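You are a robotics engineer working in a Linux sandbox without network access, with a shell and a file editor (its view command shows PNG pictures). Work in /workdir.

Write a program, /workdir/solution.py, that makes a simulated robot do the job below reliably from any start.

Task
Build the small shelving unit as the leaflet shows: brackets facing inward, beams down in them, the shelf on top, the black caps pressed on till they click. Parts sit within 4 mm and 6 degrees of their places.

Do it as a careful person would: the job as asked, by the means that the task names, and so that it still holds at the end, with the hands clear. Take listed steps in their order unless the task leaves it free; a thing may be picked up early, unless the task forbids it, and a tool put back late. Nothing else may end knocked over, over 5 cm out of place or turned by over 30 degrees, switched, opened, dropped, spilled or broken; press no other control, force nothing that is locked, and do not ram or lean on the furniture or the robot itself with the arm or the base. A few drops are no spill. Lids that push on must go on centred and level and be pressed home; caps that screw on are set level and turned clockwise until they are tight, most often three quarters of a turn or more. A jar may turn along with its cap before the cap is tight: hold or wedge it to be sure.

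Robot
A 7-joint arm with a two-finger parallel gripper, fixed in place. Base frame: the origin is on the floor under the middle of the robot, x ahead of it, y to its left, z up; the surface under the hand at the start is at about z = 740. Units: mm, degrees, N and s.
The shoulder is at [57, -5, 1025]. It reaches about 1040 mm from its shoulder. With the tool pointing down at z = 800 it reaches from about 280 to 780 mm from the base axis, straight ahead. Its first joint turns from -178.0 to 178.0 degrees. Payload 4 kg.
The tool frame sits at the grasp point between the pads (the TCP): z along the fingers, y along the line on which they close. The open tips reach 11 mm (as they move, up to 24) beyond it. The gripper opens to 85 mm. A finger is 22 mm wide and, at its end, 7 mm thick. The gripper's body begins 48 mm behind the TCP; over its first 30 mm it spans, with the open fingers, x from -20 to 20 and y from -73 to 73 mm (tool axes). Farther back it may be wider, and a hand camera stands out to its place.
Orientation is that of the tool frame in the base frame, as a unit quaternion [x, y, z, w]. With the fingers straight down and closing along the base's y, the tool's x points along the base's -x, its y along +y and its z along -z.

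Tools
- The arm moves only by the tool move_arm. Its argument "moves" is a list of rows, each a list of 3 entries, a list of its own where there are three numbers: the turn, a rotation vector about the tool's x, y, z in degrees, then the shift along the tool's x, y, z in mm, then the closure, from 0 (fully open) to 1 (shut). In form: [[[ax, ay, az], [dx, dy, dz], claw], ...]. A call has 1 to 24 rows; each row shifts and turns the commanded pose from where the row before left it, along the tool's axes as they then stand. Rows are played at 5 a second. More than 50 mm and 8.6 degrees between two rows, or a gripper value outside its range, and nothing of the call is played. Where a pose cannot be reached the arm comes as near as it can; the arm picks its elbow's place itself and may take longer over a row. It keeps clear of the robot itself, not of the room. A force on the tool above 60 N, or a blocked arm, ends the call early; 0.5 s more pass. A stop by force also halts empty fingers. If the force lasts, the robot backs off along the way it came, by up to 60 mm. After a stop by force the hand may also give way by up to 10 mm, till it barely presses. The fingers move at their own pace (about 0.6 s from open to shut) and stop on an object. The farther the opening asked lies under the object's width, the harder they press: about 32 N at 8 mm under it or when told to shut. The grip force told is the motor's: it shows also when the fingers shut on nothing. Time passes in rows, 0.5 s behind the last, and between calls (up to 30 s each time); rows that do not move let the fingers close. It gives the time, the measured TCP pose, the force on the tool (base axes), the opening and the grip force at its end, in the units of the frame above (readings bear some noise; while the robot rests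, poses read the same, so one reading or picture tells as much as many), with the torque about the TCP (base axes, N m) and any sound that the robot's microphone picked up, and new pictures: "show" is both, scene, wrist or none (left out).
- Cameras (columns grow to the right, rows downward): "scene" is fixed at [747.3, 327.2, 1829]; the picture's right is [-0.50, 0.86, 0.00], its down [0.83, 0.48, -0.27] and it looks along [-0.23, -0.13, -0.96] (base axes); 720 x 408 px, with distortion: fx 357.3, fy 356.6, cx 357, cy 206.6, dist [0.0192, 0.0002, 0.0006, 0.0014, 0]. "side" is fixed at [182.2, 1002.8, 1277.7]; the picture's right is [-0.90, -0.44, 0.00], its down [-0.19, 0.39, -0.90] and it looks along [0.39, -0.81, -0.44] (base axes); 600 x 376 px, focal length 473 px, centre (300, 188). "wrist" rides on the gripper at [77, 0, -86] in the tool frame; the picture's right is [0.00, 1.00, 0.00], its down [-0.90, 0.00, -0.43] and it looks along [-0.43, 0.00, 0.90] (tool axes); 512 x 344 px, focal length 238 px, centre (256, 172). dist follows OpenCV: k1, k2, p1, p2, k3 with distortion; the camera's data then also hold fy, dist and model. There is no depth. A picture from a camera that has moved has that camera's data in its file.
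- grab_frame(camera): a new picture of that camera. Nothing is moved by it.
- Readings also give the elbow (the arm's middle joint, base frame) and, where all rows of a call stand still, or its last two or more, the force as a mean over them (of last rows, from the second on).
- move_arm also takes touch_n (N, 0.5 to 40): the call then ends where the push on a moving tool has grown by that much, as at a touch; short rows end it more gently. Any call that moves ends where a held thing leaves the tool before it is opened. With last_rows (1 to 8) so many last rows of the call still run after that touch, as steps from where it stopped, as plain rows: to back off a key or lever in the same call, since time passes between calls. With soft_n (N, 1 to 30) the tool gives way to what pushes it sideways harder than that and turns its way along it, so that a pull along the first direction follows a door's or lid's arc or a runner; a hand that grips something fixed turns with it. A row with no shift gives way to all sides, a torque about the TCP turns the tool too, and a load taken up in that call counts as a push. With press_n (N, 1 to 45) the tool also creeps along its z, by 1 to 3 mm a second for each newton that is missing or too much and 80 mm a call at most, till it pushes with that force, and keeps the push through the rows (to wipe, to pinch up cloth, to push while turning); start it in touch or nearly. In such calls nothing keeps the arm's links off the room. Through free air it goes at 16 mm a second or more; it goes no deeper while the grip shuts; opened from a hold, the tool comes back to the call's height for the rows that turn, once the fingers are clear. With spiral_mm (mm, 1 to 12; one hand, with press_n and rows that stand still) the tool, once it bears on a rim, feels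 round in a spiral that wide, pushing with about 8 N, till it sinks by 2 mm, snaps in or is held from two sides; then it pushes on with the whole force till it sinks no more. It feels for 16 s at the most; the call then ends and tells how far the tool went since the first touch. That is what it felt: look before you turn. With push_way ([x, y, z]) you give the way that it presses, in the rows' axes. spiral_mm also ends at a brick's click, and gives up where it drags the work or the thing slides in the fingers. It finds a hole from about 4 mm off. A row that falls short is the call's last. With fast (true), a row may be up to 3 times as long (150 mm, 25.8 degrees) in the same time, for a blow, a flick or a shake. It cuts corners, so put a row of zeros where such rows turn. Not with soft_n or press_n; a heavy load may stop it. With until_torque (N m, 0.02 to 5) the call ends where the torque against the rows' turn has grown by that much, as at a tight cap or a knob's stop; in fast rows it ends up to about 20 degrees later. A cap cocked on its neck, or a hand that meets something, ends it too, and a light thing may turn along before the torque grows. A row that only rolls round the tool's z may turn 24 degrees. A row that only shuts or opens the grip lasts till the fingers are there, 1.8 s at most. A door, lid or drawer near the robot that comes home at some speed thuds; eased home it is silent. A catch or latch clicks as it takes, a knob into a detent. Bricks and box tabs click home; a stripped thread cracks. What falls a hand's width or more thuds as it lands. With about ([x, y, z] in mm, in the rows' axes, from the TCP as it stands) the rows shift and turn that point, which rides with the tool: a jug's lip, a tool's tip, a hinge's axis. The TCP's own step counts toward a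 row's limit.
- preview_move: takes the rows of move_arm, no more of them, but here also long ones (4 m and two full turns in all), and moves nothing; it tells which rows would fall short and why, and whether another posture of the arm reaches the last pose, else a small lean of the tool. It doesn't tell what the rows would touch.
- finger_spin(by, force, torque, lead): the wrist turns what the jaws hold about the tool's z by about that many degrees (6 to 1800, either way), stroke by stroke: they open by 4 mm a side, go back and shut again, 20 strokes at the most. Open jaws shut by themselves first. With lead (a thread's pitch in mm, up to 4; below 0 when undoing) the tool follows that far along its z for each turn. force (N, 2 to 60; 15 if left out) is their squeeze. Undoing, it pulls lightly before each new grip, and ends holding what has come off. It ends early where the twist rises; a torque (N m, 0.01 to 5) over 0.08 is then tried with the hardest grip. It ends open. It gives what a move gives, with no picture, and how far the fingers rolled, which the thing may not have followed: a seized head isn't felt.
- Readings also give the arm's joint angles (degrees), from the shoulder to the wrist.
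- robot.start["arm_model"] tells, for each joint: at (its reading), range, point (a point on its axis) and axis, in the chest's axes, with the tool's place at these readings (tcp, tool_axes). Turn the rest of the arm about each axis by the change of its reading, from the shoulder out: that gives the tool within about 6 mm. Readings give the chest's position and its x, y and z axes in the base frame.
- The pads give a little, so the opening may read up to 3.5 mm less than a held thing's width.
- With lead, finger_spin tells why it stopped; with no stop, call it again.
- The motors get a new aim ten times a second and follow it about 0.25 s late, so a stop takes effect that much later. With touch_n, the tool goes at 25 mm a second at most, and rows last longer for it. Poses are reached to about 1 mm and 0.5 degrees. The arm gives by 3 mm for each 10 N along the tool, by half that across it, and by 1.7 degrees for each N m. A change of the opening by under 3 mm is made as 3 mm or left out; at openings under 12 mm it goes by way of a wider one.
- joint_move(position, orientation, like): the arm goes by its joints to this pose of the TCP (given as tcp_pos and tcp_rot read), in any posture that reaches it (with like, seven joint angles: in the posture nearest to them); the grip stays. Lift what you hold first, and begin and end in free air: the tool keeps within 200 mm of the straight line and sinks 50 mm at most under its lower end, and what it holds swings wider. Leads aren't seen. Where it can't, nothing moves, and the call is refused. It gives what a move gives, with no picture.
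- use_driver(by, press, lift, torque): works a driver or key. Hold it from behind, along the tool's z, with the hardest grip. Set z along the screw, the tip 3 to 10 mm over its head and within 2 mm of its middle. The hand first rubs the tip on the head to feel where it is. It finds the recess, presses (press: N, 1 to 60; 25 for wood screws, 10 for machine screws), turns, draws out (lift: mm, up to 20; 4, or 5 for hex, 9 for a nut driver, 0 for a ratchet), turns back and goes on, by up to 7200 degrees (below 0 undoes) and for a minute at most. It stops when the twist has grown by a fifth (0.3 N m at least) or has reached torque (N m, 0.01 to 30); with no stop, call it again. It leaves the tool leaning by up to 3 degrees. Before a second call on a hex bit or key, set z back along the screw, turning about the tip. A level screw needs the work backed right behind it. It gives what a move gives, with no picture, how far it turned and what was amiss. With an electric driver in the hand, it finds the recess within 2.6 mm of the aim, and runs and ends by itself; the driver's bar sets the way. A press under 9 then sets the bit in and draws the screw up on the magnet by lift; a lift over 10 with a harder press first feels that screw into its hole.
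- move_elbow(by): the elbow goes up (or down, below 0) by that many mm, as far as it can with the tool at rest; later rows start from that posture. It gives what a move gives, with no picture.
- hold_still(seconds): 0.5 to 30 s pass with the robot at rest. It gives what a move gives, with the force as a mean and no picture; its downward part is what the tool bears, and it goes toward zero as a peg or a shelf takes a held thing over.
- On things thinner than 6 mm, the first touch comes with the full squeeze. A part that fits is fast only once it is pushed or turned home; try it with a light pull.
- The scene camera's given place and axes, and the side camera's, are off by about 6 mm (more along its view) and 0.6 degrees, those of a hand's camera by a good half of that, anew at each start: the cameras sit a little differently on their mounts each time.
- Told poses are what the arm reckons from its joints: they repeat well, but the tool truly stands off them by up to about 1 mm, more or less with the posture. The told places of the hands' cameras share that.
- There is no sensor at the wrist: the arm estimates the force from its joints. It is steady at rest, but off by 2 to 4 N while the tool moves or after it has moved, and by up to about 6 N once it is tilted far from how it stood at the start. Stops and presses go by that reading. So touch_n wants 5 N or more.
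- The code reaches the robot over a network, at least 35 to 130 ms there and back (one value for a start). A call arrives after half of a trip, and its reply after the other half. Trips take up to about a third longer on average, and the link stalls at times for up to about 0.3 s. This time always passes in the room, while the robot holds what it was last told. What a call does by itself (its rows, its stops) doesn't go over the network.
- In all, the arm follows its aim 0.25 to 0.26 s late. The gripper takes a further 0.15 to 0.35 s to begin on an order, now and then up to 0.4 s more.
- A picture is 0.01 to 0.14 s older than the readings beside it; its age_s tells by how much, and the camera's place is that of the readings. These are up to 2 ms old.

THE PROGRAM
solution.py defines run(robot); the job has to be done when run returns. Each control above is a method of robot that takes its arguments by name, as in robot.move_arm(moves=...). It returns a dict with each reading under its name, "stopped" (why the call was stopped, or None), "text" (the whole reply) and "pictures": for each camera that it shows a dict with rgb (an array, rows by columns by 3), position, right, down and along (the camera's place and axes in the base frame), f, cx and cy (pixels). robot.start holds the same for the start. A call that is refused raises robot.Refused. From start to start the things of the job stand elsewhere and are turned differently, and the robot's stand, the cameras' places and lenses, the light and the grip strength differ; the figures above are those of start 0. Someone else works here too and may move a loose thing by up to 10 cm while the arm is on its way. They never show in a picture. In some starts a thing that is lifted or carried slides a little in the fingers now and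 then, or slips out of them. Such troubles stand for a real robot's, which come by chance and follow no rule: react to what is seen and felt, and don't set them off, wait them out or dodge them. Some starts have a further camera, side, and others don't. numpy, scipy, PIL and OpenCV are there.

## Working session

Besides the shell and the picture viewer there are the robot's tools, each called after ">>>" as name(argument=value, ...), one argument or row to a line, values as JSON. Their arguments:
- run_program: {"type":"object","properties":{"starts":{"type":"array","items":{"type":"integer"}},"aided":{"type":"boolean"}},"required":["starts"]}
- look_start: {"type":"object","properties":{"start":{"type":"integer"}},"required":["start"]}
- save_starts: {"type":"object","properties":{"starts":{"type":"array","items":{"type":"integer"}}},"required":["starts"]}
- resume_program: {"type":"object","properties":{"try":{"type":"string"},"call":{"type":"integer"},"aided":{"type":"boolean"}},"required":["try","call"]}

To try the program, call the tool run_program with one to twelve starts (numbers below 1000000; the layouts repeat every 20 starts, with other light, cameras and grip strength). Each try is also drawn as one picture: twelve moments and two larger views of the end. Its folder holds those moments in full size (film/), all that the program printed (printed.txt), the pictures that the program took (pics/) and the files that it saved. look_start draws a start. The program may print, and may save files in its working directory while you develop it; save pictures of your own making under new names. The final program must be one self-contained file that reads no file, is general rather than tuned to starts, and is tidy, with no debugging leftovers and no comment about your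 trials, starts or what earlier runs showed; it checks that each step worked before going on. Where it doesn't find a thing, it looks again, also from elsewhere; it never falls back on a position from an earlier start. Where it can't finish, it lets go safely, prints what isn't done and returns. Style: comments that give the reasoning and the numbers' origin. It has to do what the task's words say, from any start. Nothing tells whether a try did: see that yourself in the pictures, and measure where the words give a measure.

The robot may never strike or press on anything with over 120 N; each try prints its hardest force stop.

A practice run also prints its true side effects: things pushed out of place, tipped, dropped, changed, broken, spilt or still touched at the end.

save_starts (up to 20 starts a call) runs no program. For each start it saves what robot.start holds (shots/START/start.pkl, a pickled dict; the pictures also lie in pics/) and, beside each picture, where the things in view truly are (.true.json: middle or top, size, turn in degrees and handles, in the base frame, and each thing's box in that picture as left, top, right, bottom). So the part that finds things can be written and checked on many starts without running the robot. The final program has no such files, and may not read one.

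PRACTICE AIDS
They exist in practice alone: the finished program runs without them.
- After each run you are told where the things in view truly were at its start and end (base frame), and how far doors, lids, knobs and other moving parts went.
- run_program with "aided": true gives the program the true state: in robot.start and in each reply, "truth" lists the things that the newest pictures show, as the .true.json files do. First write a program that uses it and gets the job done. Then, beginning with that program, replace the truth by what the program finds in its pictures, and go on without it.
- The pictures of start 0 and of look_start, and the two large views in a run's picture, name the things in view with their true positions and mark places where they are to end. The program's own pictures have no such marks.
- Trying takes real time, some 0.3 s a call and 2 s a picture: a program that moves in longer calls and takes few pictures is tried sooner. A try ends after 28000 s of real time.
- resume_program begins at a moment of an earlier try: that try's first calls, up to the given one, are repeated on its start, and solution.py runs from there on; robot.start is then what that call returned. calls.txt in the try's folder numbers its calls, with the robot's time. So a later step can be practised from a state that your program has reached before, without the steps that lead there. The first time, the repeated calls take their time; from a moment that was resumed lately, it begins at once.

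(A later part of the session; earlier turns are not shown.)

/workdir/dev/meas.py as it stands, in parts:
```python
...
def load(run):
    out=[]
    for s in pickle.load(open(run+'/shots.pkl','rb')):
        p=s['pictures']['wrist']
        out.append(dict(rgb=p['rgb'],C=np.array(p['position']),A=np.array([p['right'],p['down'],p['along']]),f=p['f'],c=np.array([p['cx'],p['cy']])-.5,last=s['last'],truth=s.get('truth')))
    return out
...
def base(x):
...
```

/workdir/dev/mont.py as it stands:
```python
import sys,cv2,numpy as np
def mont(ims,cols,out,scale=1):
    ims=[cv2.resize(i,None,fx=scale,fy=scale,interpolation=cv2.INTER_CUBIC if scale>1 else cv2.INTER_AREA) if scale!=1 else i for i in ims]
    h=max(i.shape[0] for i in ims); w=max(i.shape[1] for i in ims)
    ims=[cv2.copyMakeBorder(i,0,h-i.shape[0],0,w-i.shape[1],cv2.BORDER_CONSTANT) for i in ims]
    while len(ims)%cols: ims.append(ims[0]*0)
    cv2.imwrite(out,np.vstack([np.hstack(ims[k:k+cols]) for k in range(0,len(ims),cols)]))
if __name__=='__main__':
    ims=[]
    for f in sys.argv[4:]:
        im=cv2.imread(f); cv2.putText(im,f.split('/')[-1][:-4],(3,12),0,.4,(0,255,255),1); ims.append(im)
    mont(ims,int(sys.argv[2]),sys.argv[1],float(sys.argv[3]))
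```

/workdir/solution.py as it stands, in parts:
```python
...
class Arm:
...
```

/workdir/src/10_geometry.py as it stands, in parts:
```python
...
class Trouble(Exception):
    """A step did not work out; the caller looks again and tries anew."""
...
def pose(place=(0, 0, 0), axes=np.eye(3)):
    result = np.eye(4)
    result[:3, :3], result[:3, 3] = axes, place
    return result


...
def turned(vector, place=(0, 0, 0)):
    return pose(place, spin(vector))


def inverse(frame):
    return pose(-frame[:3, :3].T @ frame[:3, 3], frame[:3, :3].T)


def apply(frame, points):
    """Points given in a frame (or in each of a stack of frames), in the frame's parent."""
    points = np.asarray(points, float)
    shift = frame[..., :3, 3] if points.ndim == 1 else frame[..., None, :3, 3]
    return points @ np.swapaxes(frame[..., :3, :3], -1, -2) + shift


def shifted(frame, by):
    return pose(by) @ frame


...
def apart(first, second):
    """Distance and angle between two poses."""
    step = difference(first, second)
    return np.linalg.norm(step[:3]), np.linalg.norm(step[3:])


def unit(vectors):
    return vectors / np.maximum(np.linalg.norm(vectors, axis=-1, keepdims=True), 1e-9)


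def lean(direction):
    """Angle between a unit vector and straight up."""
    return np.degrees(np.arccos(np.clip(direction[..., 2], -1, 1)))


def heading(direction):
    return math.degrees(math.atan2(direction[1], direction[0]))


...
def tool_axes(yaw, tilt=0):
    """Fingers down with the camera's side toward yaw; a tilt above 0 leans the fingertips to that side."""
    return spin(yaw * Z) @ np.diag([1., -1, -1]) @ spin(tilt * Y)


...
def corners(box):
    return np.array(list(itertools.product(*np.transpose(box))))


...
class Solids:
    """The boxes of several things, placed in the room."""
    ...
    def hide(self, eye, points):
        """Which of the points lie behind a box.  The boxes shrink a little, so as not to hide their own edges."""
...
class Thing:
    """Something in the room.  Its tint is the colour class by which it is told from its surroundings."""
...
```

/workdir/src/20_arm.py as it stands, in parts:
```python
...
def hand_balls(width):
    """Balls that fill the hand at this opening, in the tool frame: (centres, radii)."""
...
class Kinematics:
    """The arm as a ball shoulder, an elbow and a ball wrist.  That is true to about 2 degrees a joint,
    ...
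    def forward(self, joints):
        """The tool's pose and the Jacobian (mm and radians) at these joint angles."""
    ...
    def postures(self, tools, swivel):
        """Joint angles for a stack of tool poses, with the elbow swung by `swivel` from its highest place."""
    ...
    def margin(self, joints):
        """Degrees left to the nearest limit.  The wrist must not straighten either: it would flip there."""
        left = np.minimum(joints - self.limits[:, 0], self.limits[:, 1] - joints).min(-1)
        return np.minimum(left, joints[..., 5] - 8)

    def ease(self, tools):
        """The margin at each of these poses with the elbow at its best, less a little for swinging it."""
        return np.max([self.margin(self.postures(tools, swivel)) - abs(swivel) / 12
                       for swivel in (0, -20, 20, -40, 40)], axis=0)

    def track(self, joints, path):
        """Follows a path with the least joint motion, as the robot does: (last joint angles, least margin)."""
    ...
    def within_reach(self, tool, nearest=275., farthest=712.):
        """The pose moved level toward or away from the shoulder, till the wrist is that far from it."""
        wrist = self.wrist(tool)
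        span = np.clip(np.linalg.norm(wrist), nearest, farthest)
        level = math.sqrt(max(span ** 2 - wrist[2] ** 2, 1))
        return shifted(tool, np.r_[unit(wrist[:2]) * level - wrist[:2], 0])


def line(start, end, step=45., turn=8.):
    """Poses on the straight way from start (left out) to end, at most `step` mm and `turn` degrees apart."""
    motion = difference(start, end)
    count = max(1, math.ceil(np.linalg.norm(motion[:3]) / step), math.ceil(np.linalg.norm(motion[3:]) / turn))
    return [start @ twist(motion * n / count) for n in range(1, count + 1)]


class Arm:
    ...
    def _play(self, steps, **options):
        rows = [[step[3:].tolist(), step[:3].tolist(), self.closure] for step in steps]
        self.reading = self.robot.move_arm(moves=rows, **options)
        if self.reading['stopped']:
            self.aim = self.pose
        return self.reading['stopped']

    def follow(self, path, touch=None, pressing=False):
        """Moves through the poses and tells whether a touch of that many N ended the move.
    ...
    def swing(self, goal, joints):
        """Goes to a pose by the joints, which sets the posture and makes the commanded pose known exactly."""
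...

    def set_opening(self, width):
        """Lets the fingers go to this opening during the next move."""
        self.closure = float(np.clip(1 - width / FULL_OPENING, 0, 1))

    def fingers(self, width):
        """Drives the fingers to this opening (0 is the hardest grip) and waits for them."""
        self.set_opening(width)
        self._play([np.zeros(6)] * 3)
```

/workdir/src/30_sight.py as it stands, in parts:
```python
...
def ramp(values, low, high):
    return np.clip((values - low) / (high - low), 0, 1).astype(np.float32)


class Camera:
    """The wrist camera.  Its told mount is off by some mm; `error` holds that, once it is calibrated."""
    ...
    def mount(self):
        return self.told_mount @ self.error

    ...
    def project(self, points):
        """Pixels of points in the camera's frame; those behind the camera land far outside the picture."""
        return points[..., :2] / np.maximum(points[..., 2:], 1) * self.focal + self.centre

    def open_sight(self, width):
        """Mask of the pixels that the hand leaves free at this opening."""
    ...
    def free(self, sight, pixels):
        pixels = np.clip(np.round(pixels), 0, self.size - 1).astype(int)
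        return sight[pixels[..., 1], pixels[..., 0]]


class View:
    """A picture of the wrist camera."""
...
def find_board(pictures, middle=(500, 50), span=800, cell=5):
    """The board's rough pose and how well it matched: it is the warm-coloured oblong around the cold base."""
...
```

View /workdir/start0/pics/000_scene.png

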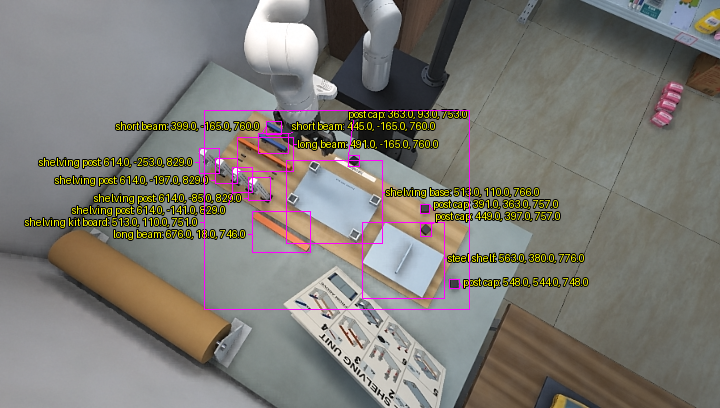

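```bash
cd /workdir; cat solution.py | head -80; python3 - <<'E'
import json
t=json.load(open('shots/7/pics/000_scene.true.json'))
print(t.keys())
for x in t['things']: print(x)
E
ls runs/005_start17 runs/005_start17/pics | head -40
```

```text
import numpy as np, pickle, math
from scipy.spatial.transform import Rotation as Rot
def Rz(d): return Rot.from_euler('z',d,degrees=True).as_matrix()
def Ry(d): return Rot.from_euler('y',d,degrees=True).as_matrix()
def Rx(d): return Rot.from_euler('x',d,degrees=True).as_matrix()
DOWN=np.diag([-1.,1,-1])
class Arm:
    def __init__(s,robot):
        s.r=robot; s.last=robot.start; s.claw=0.; s.sync(); s.shots=[]
    def meas(s):
        return np.array(s.last['tcp_pos']),Rot.from_quat(s.last['tcp_rot']).as_matrix()
    def sync(s): s.p,s.R=s.meas()
    def go(s,p=None,R=None,claw=None,step=45,ang=8,still=0,**kw):
        p=s.p if p is None else np.array(p,float); R=s.R if R is None else R
        if claw is not None: s.claw=claw
        rv=Rot.from_matrix(s.R.T@R).as_rotvec(degrees=True)
        n=max(1,math.ceil(np.linalg.norm(p-s.p)/step),math.ceil(np.linalg.norm(rv)/ang))
        rows=[];Rc=s.R
        for i in range(n):
            rows.append([list(rv/n),list(Rc.T@(p-s.p)/n),s.claw]); Rc=Rc@Rot.from_rotvec(rv/n,degrees=True).as_matrix()
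        rows+=[[[0,0,0],[0,0,0],s.claw]]*still
        for i in range(0,len(rows),24):
            s.last=s.r.move_arm(moves=rows[i:i+24],**kw)
            if s.last['stopped']: break
        s.p,s.R=p,R
        pm,Rm=s.meas()
        print('go',np.round(p,1),'err',np.round(pm-p,1),np.round(Rot.from_matrix(Rm@R.T).as_rotvec(degrees=True),2),'t',s.last['t'],'F',s.last['wrist_force'],'w',s.last['gripper_width'],s.last['grip_force'],'q',s.last['joint angles'],s.last['stopped'] or '')
        if s.last['stopped']: print(s.last['text']); s.sync()
        return s.last
    def snap(s,cam='wrist'):
        r=s.r.grab_frame(camera=cam); s.shots.append(dict(r,last={k:v for k,v in s.last.items() if k!='pictures'})); return r
    def save(s): pickle.dump(s.shots,open('shots.pkl','wb'))
def truth(r,name): return [t for t in (r['truth'] if isinstance(r['truth'],list) else r['truth']['things']) if t['name']==name]
def ik(p,R):
    W=np.array(p)-309.5*R[:,2]-[60,0,1025]; d=np.linalg.norm(W); a,b=420.8,314.3
    q4=np.pi-np.arccos(np.clip((a*a+b*b-d*d)/(2*a*b),-1,1)); q1=np.arctan2(W[1],W[0])
    q2=np.arccos(W[2]/d)-np.arctan2(b*np.sin(q4),a+b*np.cos(q4))
    M=(Rz(np.degrees(q1))@Ry(np.degrees(q2+q4))).T@R@Rz(180)
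    e=Rot.from_matrix(M).as_euler('ZYZ',degrees=True)
    return [float(x) for x in (np.degrees(q1),np.degrees(q2),0,np.degrees(q4),-e[0],e[1],-e[2])]
def jm(s,p,R):
    q=ik(p,R)
    s.last=s.r.joint_move(position=[float(x) for x in p],orientation=[float(x) for x in Rot.from_matrix(R).as_quat()],like=q)
    s.p,s.R=np.array(p,float),R; pm,Rm=s.meas()
    print('jm',np.round(pm-p,1),np.round(Rot.from_matrix(Rm@R.T).as_rotvec(degrees=True),2),s.last['t'],np.round(q),s.last['joint angles'])
Arm.jm=jm
def Y(d): return Rz(d)@DOWN
def run(robot):
    a=Arm(robot); a.claw=1
    B=np.array([563,59.5,0.])
    c=lambda w:1-w/85
    for n in (18,24,30,36,42):
        r=a.last=robot.move_arm(moves=[[[0,0,0],[0,0,0],1]]*10,press_n=n)
        print(n,{k:v for k,v in r.items() if k not in('text','truth','pictures','joint angles','elbow','chest position','chest axes')}); print([l for l in r['text'].split('\n') if ':' not in l[:16]])
        print(truth(a.snap(),'post cap')[0])
    a.sync(); a.go(claw=c(45),still=2); a.go(a.p+[0,0,60]); print(truth(a.snap(),'post cap')[0])
    a.go(claw=1,still=2); a.go(B+[62,-110,990]); a.go(B+[62,-110,930],touch_n=6,step=5)
    r=a.last=robot.move_arm(moves=[[[0,0,0],[0,0,0],1]]*10,press_n=30); print(r['text'])
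    a.sync(); a.go(a.p+[0,0,60])
    a.save()
dict_keys(['time_s', 'things'])
{'name': 'shelving post', 'centre': [664.0, -35.0, 829.0], 'size': [29.0, 29.0, 160.0], 'yaw': -90.0, 'tilt': 0, 'foot_top_z': [749.0, 909.0], 'box': [381, 121, 395, 152]}
{'name': 'shelving post', 'centre': [664.0, -91.0, 829.0], 'size': [29.0, 29.0, 160.0], 'yaw': -90.0, 'tilt': 0, 'foot_top_z': [749.0, 909.0], 'box': [394, 112, 409, 143]}
{'name': 'shelving post', 'centre': [664.0, -147.0, 829.0], 'size': [29.0, 29.0, 160.0], 'yaw': -90.0, 'tilt': 0, 'foot_top_z': [749.0, 909.0], 'box': [406, 101, 422, 133]}
{'name': 'shelving post', 'centre': [664.0, -203.0, 829.0], 'size': [29.0, 29.0, 160.0], 'yaw': -90.0, 'tilt': 0, 'foot_top_z': [749.0, 909.0], 'box': [418, 91, 435, 125]}
{'name': 'long beam', 'centre': [428.0, 72.0, 760.0], 'size': [201.0, 12.0, 22.0], 'yaw': 86.0, 'tilt': 0, 'foot_top_z': [749.0, 771.0], 'box': [383, 198, 435, 238]}
{'name': 'long beam', 'centre': [497.0, -226.0, 760.0], 'size': [201.0, 12.0, 22.0], 'yaw': 10.0, 'tilt': 0, 'foot_top_z': [749.0, 771.0], 'box': [435, 129, 487, 169]}
{'name': 'short beam', 'centre': [532.0, -39.0, 760.0], 'size': [105.0, 12.0, 22.0], 'yaw': -168.0, 'tilt': 0, 'foot_top_z': [749.0, 771.0], 'box': [399, 162, 428, 185]}
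{'name': 'short beam', 'centre': [561.0, -119.0, 760.0], 'size': [105.0, 12.0, 22.0], 'yaw': 16.0, 'tilt': 0, 'foot_top_z': [749.0, 771.0], 'box': [410, 144, 439, 164]}
{'name': 'steel shelf', 'centre': [613.0, 430.0, 776.0], 'size': [200.0, 142.0, 36.0], 'yaw': -90.0, 'tilt': 0, 'foot_top_z': [758.0, 794.0], 'box': [242, 207, 322, 284]}
{'name': 'post cap', 'centre': [524.0, 598.0, 748.0], 'size': [25.0, 25.0, 16.0], 'yaw': -17.0, 'tilt': 180, 'foot_top_z': [740.0, 756.0], 'box': [248, 298, 259, 310]}
{'name': 'post cap', 'centre': [460.0, 534.0, 757.0], 'size': [25.0, 25.0, 16.0], 'yaw': 74.0, 'tilt': 0, 'foot_top_z': [749.0, 765.0], 'box': [278, 301, 290, 313]}
{'name': 'post cap', 'centre': [413.0, 357.0, 754.0], 'size': [25.0, 25.0, 16.0], 'yaw': -109.0, 'tilt': 43, 'foot_top_z': [740.0, 769.0], 'box': [336, 274, 347, 285]}
{'name': 'post cap', 'centre': [430.0, 441.0, 757.0], 'size': [25.0, 25.0, 16.0], 'yaw': -54.0, 'tilt': 0, 'foot_top_z': [749.0, 765.0], 'box': [310, 289, 321, 299]}
{'name': 'shelving base', 'centre': [563.0, 160.0, 766.0], 'size': [252.0, 156.0, 34.0], 'yaw': -90.0, 'tilt': 0, 'foot_top_z': [749.0, 783.0], 'box': [314, 162, 405, 247]}
{'name': 'shelving kit board', 'centre': [563.0, 160.0, 751.0], 'size': [800.0, 280.0, 23.0], 'yaw': -90.0, 'tilt': 0, 'foot_top_z': [740.0, 763.0], 'box': [232, 108, 478, 324]}
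runs/005_start17:
calls.txt
film
film.png
pics
printed.txt
shots.pkl
solution.py

runs/005_start17/pics:
000_scene.json
000_scene.png
000_side.json
000_side.png
000_wrist.json
000_wrist.png
005_wrist.json
005_wrist.png
007_wrist.json
007_wrist.png
010_wrist.json
010_wrist.png
012_wrist.json
012_wrist.png
014_wrist.json
014_wrist.png
017_wrist.json
017_wrist.png
019_wrist.json
019_wrist.png
021_wrist.json
021_wrist.png
035_wrist.json
035_wrist.png
051_wrist.json
051_wrist.png
068_wrist.json
068_wrist.png
084_wrist.json
084_wrist.png
```

```bash
cd /workdir; cat > src/40_pilot.py <<'E'
# ---------------------------------------------------------------- the bench and the ways over it

class Bench:
    """What is known to be on the table."""

    def __init__(self, board_pose):
        self.base, self.board = Thing('base', BASE, board_pose), Thing('board', BOARD, board_pose)
        self.table, self.keep_out = Thing('table', TABLE, board_pose), Thing('wall', KEEP_OUT, board_pose)
        self.loose = []  # parts that lie about
        self.built = {}  # parts that are in, by their place

    def furniture(self):
        return [self.table, self.board, Thing('fixtures', FIXTURES, self.board.pose), self.base]

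    def things(self, *without):
        return [thing for thing in self.furniture() + list(self.built.values()) + self.loose if thing not in without]

    def solids(self, *without):
        return Solids(self.things(*without))

    def obstacles(self, *without):
        return Solids(self.things(*without) + [self.keep_out])


def dense(path):
    """A path as a stack of poses, close enough together for nothing to slip through between them."""
    return np.array(path[:1] + [step for start, end in zip(path, path[1:]) for step in line(start, end, 12, 4)])


class Pilot:
    """Takes the hand, with what it holds, from one pose in free air to another, and to viewpoints."""

    BERTH = 18.  # kept from all things on the way: room for errors of some mm and for a part that slides
    SWING_BERTH = 60.  # a move by the joints may sink 50 mm under the way that is expected

    def __init__(self, robot, bench):
        self.robot, self.bench = robot, bench
        self.arm, self.kinematics = Arm(robot), Kinematics(robot.start)
        self.camera = Camera(robot.start['pictures']['wrist'], self.arm.pose)
        self.held = None  # the part in the hand, with its pose in the tool frame

    def clearance(self, tools, obstacles, enough=BERTH):
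        centres, radii = hand_balls(max(self.arm.width, FULL_OPENING * (1 - self.arm.closure)))
        if self.held:
            points = apply(self.held.pose, np.r_[self.held.shape.corners, self.held.shape.points[::4]])
            centres, radii = np.r_[centres, points], np.r_[radii, np.zeros(len(points))]
        return obstacles.clearance(apply(tools, centres), radii, enough)

    def _rise(self, tool, height):
        """The way up to a height; where reach runs out, it bends toward the robot."""
        lifts = np.linspace(0, height - tool[2, 3], 1 + max(0, math.ceil((height - tool[2, 3]) / 40)))
        return [tool] + [self.kinematics.within_reach(shifted(tool, lift * Z)) for lift in lifts[1:]]

    def _best_posture(self, path):
        """(Least joint margin along a path, joint angles at its start), for the best place of the elbow."""
        options = []
        for swivel in (0, -20, 20, -40, 40):
            joints = self.kinematics.postures(path[0][None], swivel)[0]
            options.append((min(self.kinematics.track(joints, path)[1], 20) - abs(swivel) / 12, joints))
        return max(options, key=lambda option: option[0])

    def go(self, goal, then=()):
        """Goes to the goal by the lowest free way, arriving in a posture that allows the poses that follow."""
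        arm, obstacles, start = self.arm, self.bench.obstacles(), self.arm.aim
        onward = [step for first, second in zip([goal, *then], then) for step in line(first, second)]
        berth = self.clearance(np.array([start, goal]), obstacles).min() - 2
        # The present posture is kept if it is nearly as good as the best one.
        wanted = np.clip(self._best_posture([goal] + onward)[0] - 3, 0, 10)
        wanted = min(wanted, self.kinematics.margin(arm.joints) - 1)
        heights = [0] + list(np.arange(max(start[2, 3], goal[2, 3]), TABLE_HEIGHT + 480, 30))
        ways = [(self._rise(start, height), self._rise(goal, height)[::-1]) for height in heights]
        ways = [(up, down) for up, down in ways
                if min(self.clearance(dense(part), obstacles).min() for part in (up, down)) > berth]
        for up, down in ways:
            if self.clearance(dense([up[-1], down[0]]), obstacles).min() > berth:
                path = up[1:] + line(up[-1], down[0]) + down[1:]
                if self.kinematics.track(arm.joints, path + onward)[1] > wanted:
                    arm.follow(path)
                    return
                break
        for up, down in ways:
            first, (margin, last) = self.kinematics.track(arm.joints, up)[0], self._best_posture(down + onward)
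            swept = np.array([self.kinematics.forward(joints)[0] for joints in np.linspace(first, last, 30)])
            if margin > -1 and self.clearance(swept, obstacles, self.SWING_BERTH).min() >= self.SWING_BERTH:
                arm.follow(up[1:])
                arm.swing(down[0], last)
                arm.follow(down[1:])
                return
        raise Trouble('no free way')

    def picture(self):
        return View(self.camera, self.robot.grab_frame(camera='wrist')['pictures']['wrist'], self.arm.width)

    def look(self, points, distance, earlier=(), without=(), floor=0., yaws=range(-150, 151, 30)):
        """A picture of these points from about that far, from where most of them show and no earlier view stood.
        The hand stays over `floor`; the things in `without` are the ones looked at, so they hide nothing."""
        camera, middle = self.camera, points.mean(0)
        # The middle goes where the picture is free of the fingers: 37 px over its centre.
        sight_line = camera.mount[:3, :3] @ unit(camera.ray(camera.centre - [0, 37]))
        options = list(itertools.product(yaws, (-15, 0, 15, 30, 45), (1, 1.25, 1.6, 2)))
        axes = np.array([tool_axes(heading(middle) + yaw, tilt) for yaw, tilt, _ in options])
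        scales, directions = np.array(options)[:, 2], axes @ sight_line
        eyes = middle - directions * distance * scales[:, None]
        tools = np.array([pose(eye - turn @ camera.mount[:3, 3], turn) for eye, turn in zip(eyes, axes)])
        usable = (self.kinematics.ease(tools) > 8) & (tools[:, 2, 3] > floor) \
            & (self.clearance(tools, self.bench.obstacles(), 30.) >= 30)
        novelty = np.ones(len(tools))
        for view in earlier:  # views 35 degrees apart tell depth well enough
            angles = np.degrees(np.arccos(np.clip(directions @ unit(middle - view.eye[:3, 3]), -1, 1)))
            novelty *= .15 + .85 * ramp(angles, 0, 35)
        solids, sight, scores = self.bench.solids(*without), camera.open_sight(self.arm.width), np.zeros(len(tools))
        for n in np.flatnonzero(usable):
            shown = camera.free(sight, camera.project(apply(inverse(tools[n] @ camera.mount), points)))
            shown &= ~solids.hide(eyes[n], points)
            way, turn = apart(self.arm.aim, tools[n])
            scores[n] = shown.mean() * novelty[n] / scales[n] / (1 + way / 3000 + turn / 900)
        for n in np.argsort(-scores)[:6]:
            if scores[n] > 0:
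                try:
                    self.go(tools[n])
                    return self.picture()
                except Trouble as trouble:
                    if 'no free way' not in str(trouble):
                        raise
        raise Trouble('no viewpoint')


E
cat > dev/build.py <<'E'
#!/usr/bin/env python3
"""build.py [extra dev files...] -> /workdir/solution.py"""
import sys,glob
text=''.join(open(f).read() for f in sorted(glob.glob('/workdir/src/*.py')))
for f in sys.argv[1:]: text+='\n'+open(f).read()
open('/workdir/solution.py','w').write(text.rstrip('\n')+'\n')
compile(text,'solution.py','exec')
print(len(text.split('\n')),'lines')
E
cat > dev/lib.py <<'E'
import glob,pickle,json,time,sys,os
_src=''.join(open(f).read() for f in sorted(glob.glob('/workdir/src/*.py')))
open('/tmp/_all.py','w').write(_src)
exec(compile(_src,'/tmp/_all.py','exec'))
sys.path.insert(0,'/workdir/dev')
from mont import mont
np.set_printoptions(precision=2,suppress=True,linewidth=160)
E
cat > dev/collect.py <<'E'
import pickle,time
def run(robot):
    log=[]; t0=time.process_time()
    board,match=find_board([robot.start['pictures']['scene']])
    bench=Bench(board); p=Pilot(robot,bench)
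    grab=robot.grab_frame
    tag=['']
    def picture():
        r=grab(camera='wrist'); log.append(dict(tag=tag[0],picture=r['pictures']['wrist'],truth=r.get('truth'),last={k:v for k,v in p.arm.reading.items() if k not in('pictures','truth')}))
        v=View(p.camera,r['pictures']['wrist'],p.arm.width)
        print(tag[0],'t',p.arm.reading['t'],'lag',np.round(apart(v.tool,p.arm.pose),2),'aim',np.round(apart(v.tool,p.arm.aim),2),np.round(v.tool[:3,3]),'yaw',round(heading(v.tool[:3,0])),'lean',round(lean(-v.tool[:3,2])),p.arm.joints.round())
        return v
    p.picture=picture
    try:
        p.arm.set_opening(85)
        pts=lambda: apply(bench.base.pose,BASE.corners[:8])
        views=[]; tag[0]='calib'
        for yaws in ([0],[-90,-120],[90,120],[-30,-60],[30,60]):
            views.append(p.look(pts(),330,views,[bench.base],floor=985,yaws=yaws))
        T=[t for t in robot.start['truth'] if t['name']=='shelving base'][0]
        bench.base=bench.base.at(pose([*T['centre'][:2],749])); bench.board=bench.board.at(bench.base.pose)
        tag[0]='survey'
        for y in (-300,300):
            zone=apply(bench.board.pose,np.array([(x,y+dy,30) for x in (-180,-60,60,180) for dy in (-150,0,150)],float))
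            vs=[]
            for n in range(3): vs.append(p.look(zone,380,vs,floor=985))
        shapes={'shelving post':POST,'long beam':LONG_BEAM,'short beam':SHORT_BEAM,'steel shelf':SHELF,'post cap':CAP}
        for t in robot.start['truth']:
            if t['name'] in shapes:
                c=np.array(t['centre'],float); yaw=t['yaw']
                if t['name']=='shelving post': c+=[-5.5,5.5,0]
                if t['name']=='steel shelf': c[2]-=13; yaw+=90
                bench.loose.append(Thing(t['name'],shapes[t['name']],turned(yaw*Z,c)))
        for n,th in sorted(enumerate(bench.loose),key=lambda e:e[1].pose[1,3]):
            if th.name=='shelving post' and n in(1,2): continue
            tag[0]=f'{n} {th.name}'; vs=[]
            for k in range(2): vs.append(p.look(apply(th.pose,th.shape.corners[:8]),{'post cap':150,'short beam':170}.get(th.name,200),vs,[th]))
    finally:
        print('cpu',time.process_time()-t0)
        pickle.dump(dict(start=robot.start,log=log),open('data.pkl','wb'))
E
python3 dev/build.py dev/collect.py
```

```text
833 lines
```

>>> run_program(
  starts=[7],
  aided=true,
)

```text
start 7: the program ran to its end; ended at 140 s after 77 calls; force stops 0; side effects: none; picture: runs/008_start7/film.png
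truly, at the start (base frame, mm): shelving post middle [664.0, -35.0, 829.0], turned -90.0 degrees; shelving post middle [664.0, -91.0, 829.0], turned -90.0 degrees; shelving post middle [664.0, -147.0, 829.0], turned -90.0 degrees; shelving post middle [664.0, -203.0, 829.0], turned -90.0 degrees; long beam middle [428.0, 72.0, 760.0], turned 86.0 degrees; long beam middle [497.0, -226.0, 760.0], turned 10.0 degrees; short beam middle [532.0, -39.0, 760.0], turned -168.0 degrees; short beam middle [561.0, -119.0, 760.0], turned 16.0 degrees; steel shelf middle [613.0, 430.0, 776.0], turned -90.0 degrees; post cap middle [524.0, 598.0, 748.0], turned -17.0 degrees; post cap middle [460.0, 534.0, 757.0], turned 74.0 degrees; post cap middle [413.0, 357.0, 754.0], turned -109.0 degrees; post cap middle [430.0, 441.0, 757.0], turned -54.0 degrees; shelving base middle [563.0, 160.0, 766.0], turned -90.0 degrees; shelving kit board middle [563.0, 160.0, 751.0], turned -90.0 degrees
truly, at the end (base frame, mm): shelving post middle [664.0, -35.0, 829.0], turned -90.0 degrees; shelving post middle [664.0, -91.0, 829.0], turned -90.0 degrees; shelving post middle [664.0, -147.0, 829.0], turned -90.0 degrees; shelving post middle [664.0, -203.0, 829.0], turned -90.0 degrees; long beam middle [428.0, 72.0, 760.0], turned 86.0 degrees; long beam middle [497.0, -226.0, 760.0], turned 10.0 degrees; short beam middle [532.0, -39.0, 760.0], turned -168.0 degrees; short beam middle [561.0, -119.0, 760.0], turned 16.0 degrees; steel shelf middle [613.0, 430.0, 776.0], turned -90.0 degrees; post cap middle [524.0, 598.0, 748.0], turned -17.0 degrees; post cap middle [460.0, 534.0, 757.0], turned 74.0 degrees; post cap middle [413.0, 357.0, 754.0], turned -109.0 degrees; post cap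 middle [430.0, 441.0, 757.0], turned -54.0 degrees; liners middle [600.0, 559.0, 515.0], turned 0.0 degrees; guest soap middle [600.0, 481.0, 512.0], turned -4.0 degrees; goods tray middle [678.0, 520.0, 504.0], turned -90.0 degrees
truly, parts that move: gift box right lid wing turns from 90 (shut) to 0 (open) degrees: 0 at the start, 0 to 0 on the way, 0 at the end; gift box right back ear turns from 90 (shut) to 0 (open) degrees: 0 at the start, 0 to 0 on the way, 0 at the end; gift box right front ear turns from 90 (shut) to 0 (open) degrees: -0 at the start, -0 to -0 on the way, -0 at the end
 post t 59.0 lag [1.19 0.14] aim [0.67 0.19] [ 612. -208.  926.] yaw 13 lean 15 [-40.  38. -26.  80.   9.  52.  30.]
3 shelving post t 65.8 lag [1.52 0.19] aim [1.12 0.33] [ 571. -217.  889.] yaw 13 lean 45 [-48.  34.  -8. 114. -84.  31. 130.]
7 short beam t 69.9 lag [1.43 0.1 ] aim [1.38 0.19] [ 500. -138.  812.] yaw 18 lean 30 [ -8.  37.  34. 126. -92.  42. 134.]
7 short beam t 71.9 lag [1.26 0.25] aim [1.15 0.25] [ 544. -123.  877.] yaw 18 lean 0 [ 19.  47.  60.  91. -43.  68.  68.]
6 short beam t 73.2 lag [1.12 0.18] aim [1.32 0.2 ] [505. -51. 837.] yaw 26 lean 0 [ 29.  45.  57. 104. -45.  57.  73.]
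6 short beam t 76.4 lag [0.41 0.14] aim [0.59 0.25] [535. -47. 842.] yaw 116 lean 15 [ 31.  38.  42. 106. -19.  37. 133.]
0 shelving post t 79.1 lag [1.22 0.2 ] aim [0.89 0.25] [655. -76. 926.] yaw 87 lean 15 [  1.  50.  37.  59. -41.  86. 120.]
0 shelving post t 80.8 lag [0.92 0.15] aim [1.02 0.19] [658. -22. 936.] yaw 87 lean 15 [ 26.  52.  51.  61. -23.  79. 102.]
4 long beam t 83.1 lag [1.13 0.25] aim [1.15 0.16] [440.  56. 865.] yaw 129 lean 0 [ 35.  27.  37. 115. -23.  45. 145.]
4 long beam t 89.0 lag [1.23 0.32] aim [1.41 0.27] [441. -16. 820.] yaw 100 lean 45 [-30.  48.  -1. 100. -36.  68. 153.]
11 post cap t 91.6 lag [1.28 0.18] aim [1.34 0.1 ] [420. 309. 800.] yaw 101 lean 15 [ 36.  38.   6. 107. -33.  34.  97.]
11 post cap t 93.5 lag [1.19 0.15] aim [1.85 0.35] [405. 340. 819.] yaw 71 lean 15 [ 67.  50.  34.  81. -19.  68.  40.]
8 steel shelf t 103.8 lag [1.96 0.22] aim [2.14 0.28] [538. 380. 824.] yaw 35 lean 45 [   4.   60.  -57.  116.  131.   49. -110.]
8 steel shelf t 106.1 lag [1.64 0.08] aim [1.23 0.16] [532. 468. 824.] yaw -25 lean 45 [  43.   72.  -52.   63.   93.   92. -125.]
12 post cap t 107.8 lag [1.08 0.14] aim [1.47 0.34] [372. 456. 789.] yaw -14 lean 30 [  40.   68.  -63.   90.   87.   86. -138.]
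12 post cap t 109.8 lag [1.35 0.17] aim [1.12 0.51] [411. 446. 821.] yaw -14 lean 15 [ 18.  78. -83.  66.  61.  87. -96.]
10 post cap t 111.9 lag [1.13 0.15] aim [0.79 0.35] [442. 538. 822.] yaw -11 lean 15 [ 35.  81. -80.  33.  62.  95. -80.]
10 post cap t 114.6 lag [0.89 0.19] aim [1.22 0.4 ] [402. 546. 789.] yaw -11 lean 30 [  47.   73.  -60.   69.   88.   86. -123.]
9 post cap t 122.7 lag [0.96 0.18] aim [0.89 0.21] [527. 616. 812.] yaw -101 lean 15 [  50.   69.    0.   32.   -8.   66. -148.]
9 post cap t 139.8 lag [0.33 0.09] aim [1.98 0.21] [541. 604. 814.] yaw -161 lean 15 [ 55.  70.  -1.  30.  10.  68. 141.]
cpu 3.6266768569999996
```

```bash
cd /workdir; head -16 runs/008_start7/printed.txt; sed -n 1,30p runs/008_start7/calls.txt; ls runs/008_start7; python3 dev/mont.py v/a.png 4 0.75 $(ls runs/008_start7/pics/*wrist.png | sed -n 2,17p)
```

```text
calib t 8.9 lag [1.07 0.18] aim [1.57 0.21] [ 458.  129. 1041.] yaw 15 lean 30 [ 22.  -3.   4. 118.   3.  34.  -6.]
calib t 12.2 lag [0.72 0.12] aim [0.15 0.19] [ 607.   45. 1041.] yaw -75 lean 15 [  3.  38.  14.  56. -22.  93. -66.]
calib t 19.7 lag [0.71 0.13] aim [0.71 0.26] [ 542.  275. 1041.] yaw 106 lean 15 [36. 40. -2. 52. 15. 94. 68.]
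calib t 23.6 lag [1.15 0.08] aim [1.68 0.15] [ 613.  151. 1062.] yaw -15 lean 0 [ 23.  38.  20.  50. -12.  94. -23.]
calib t 27.1 lag [1.32 0.29] aim [1.45 0.23] [ 440.   25. 1000.] yaw 45 lean 45 [-34.   6.  -4. 130. -62.  51. 120.]
survey t 28.9 lag [1.19 0.16] aim [1.73 0.34] [ 454. -170. 1035.] yaw 16 lean 30 [-36.   6.   6. 110. -34.  52.  76.]
survey t 31.3 lag [1.08 0.14] aim [1.21 0.3 ] [ 633.  -66. 1040.] yaw 46 lean 15 [ -0.  49.   2.  34.  10. 107.  50.]
survey t 33.5 lag [1.03 0.12] aim [1.48 0.44] [ 533.  -43. 1040.] yaw 106 lean 15 [ -3.  21. -11.  84.  20.  73.  94.]
survey t 36.2 lag [1.25 0.24] aim [1.45 0.31] [499. 297. 998.] yaw 69 lean 45 [-10.  22. -32. 111. -50.  29.  93.]
survey t 47.1 lag [1.33 0.19] aim [1.22 0.39] [399. 523. 998.] yaw -21 lean 45 [  78.   48.    2.   59.   44.   83. -107.]
survey t 48.6 lag [0.62 0.23] aim [0.99 0.19] [ 523.  476. 1055.] yaw -21 lean 15 [ 50.  52.  -9.  26.  22.  98. -72.]
5 long beam t 53.6 lag [1.59 0.18] aim [1.62 0.21] [ 455. -205.  857.] yaw -24 lean 15 [-36.  26. -11. 118.  10.  22.  -6.]
5 long beam t 56.3 lag [1.16 0.16] aim [1.15 0.17] [ 501. -231.  867.] yaw -55 lean 15 [-34.  45.  -5.  74.  -3.  74. -23.]
3 shelving post t 59.0 lag [1.19 0.14] aim [0.67 0.19] [ 612. -208.  926.] yaw 13 lean 15 [-40.  38. -26.  80.   9.  52.  30.]
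3 shelving post t 65.8 lag [1.52 0.19] aim [1.12 0.33] [ 571. -217.  889.] yaw 13 lean 45 [-48.  34.  -8. 114. -84.  31. 130.]
7 short beam t 69.9 lag [1.43 0.1 ] aim [1.38 0.19] [ 500. -138.  812.] yaw 18 lean 30 [ -8.  37.  34. 126. -92.  42. 134.]
1 8.9 s joint_move
2 9.0 s grab_frame
3 12.2 s move_arm
4 12.2 s grab_frame
5 19.7 s joint_move
6 19.8 s grab_frame
7 23.6 s move_arm
8 23.6 s grab_frame
9 27.1 s move_arm
10 27.2 s grab_frame
11 28.9 s move_arm
12 29.0 s grab_frame
13 31.3 s move_arm
14 31.4 s grab_frame
15 33.5 s move_arm
16 33.6 s grab_frame
17 36.2 s move_arm
18 36.3 s grab_frame
19 47.1 s joint_move
20 47.1 s grab_frame
21 48.6 s move_arm
22 48.7 s grab_frame
23 53.6 s move_arm
24 53.7 s grab_frame
25 56.3 s move_arm
26 56.3 s grab_frame
27 59.0 s move_arm
28 59.0 s grab_frame
29 60.3 s move_arm
30 64.5 s joint_move
calls.txt
data.pkl
film
film.png
pics
printed.txt
solution.py
```

View /workdir/v/a.png

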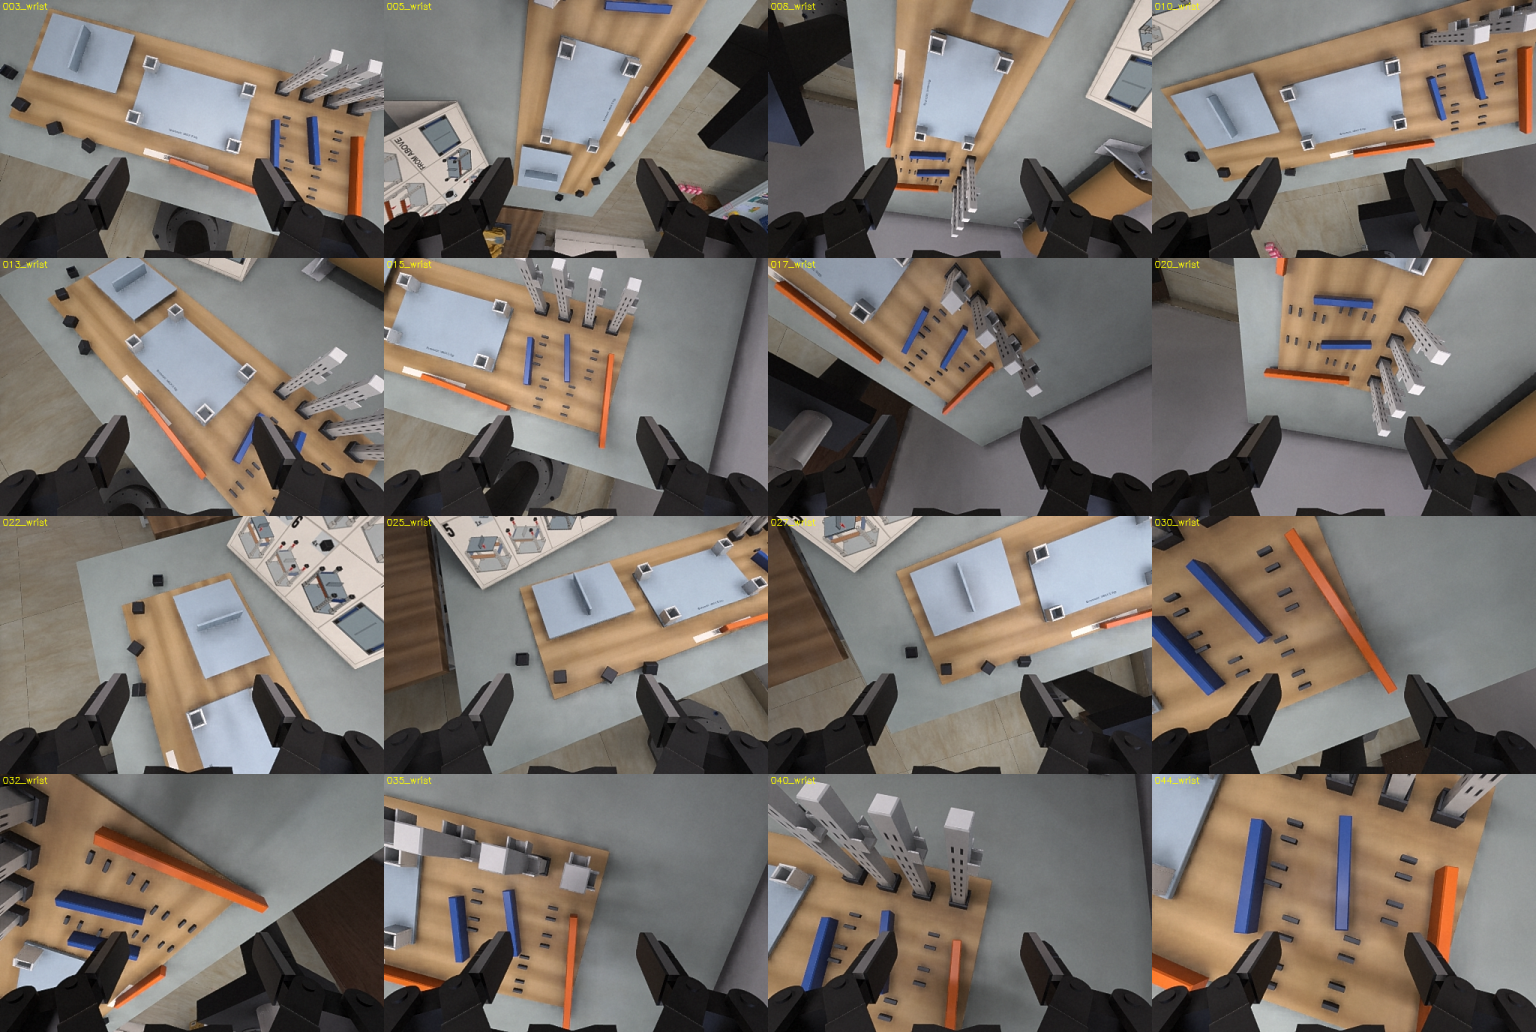

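```bash
cd /workdir; python3 - <<'E'
import re
p='src/40_pilot.py'; s=open(p).read()
s=s.replace("""                if self.kinematics.track(arm.joints, path + onward)[1] > wanted:
""","""                last, margin = self.kinematics.track(arm.joints, path + onward)
                if margin > wanted and abs(last[2]) < 50:  # the elbow drifts aside on straight ways; it is to stay up
""")
s=s.replace("""    def picture(self):
        return View""","""    def picture(self):
        self.arm.rest()  # the picture is older than its pose, so the arm must have settled
        return View""")
open(p,'w').write(s)
p='src/20_arm.py'; s=open(p).read()
s=s.replace("""        self.set_opening(width)
        self._play([np.zeros(6)] * 3)
""","""        self.set_opening(width)
        self.rest(3)
""").replace("""    def set_opening(self, width):""","""    def rest(self, rows=2):
        stopped = self._play([np.zeros(6)] * rows)
        if stopped:
            raise Trouble(stopped.split(';')[0])

    def set_opening(self, width):""")
open(p,'w').write(s)
p='dev/collect.py'; s=open(p).read()
s=s.replace("r=grab(camera='wrist')","p.arm.rest(); r=grab(camera='wrist')").replace("p.arm.joints.round())","p.arm.joints.round(),file=out)").replace("log=[]; t0","out=open('log.txt','w'); log=[]; t0").replace("print('cpu',time.process_time()-t0)","out.close()")
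open(p,'w').write(s)
E
python3 dev/build.py dev/collect.py
```

```text
840 lines
```

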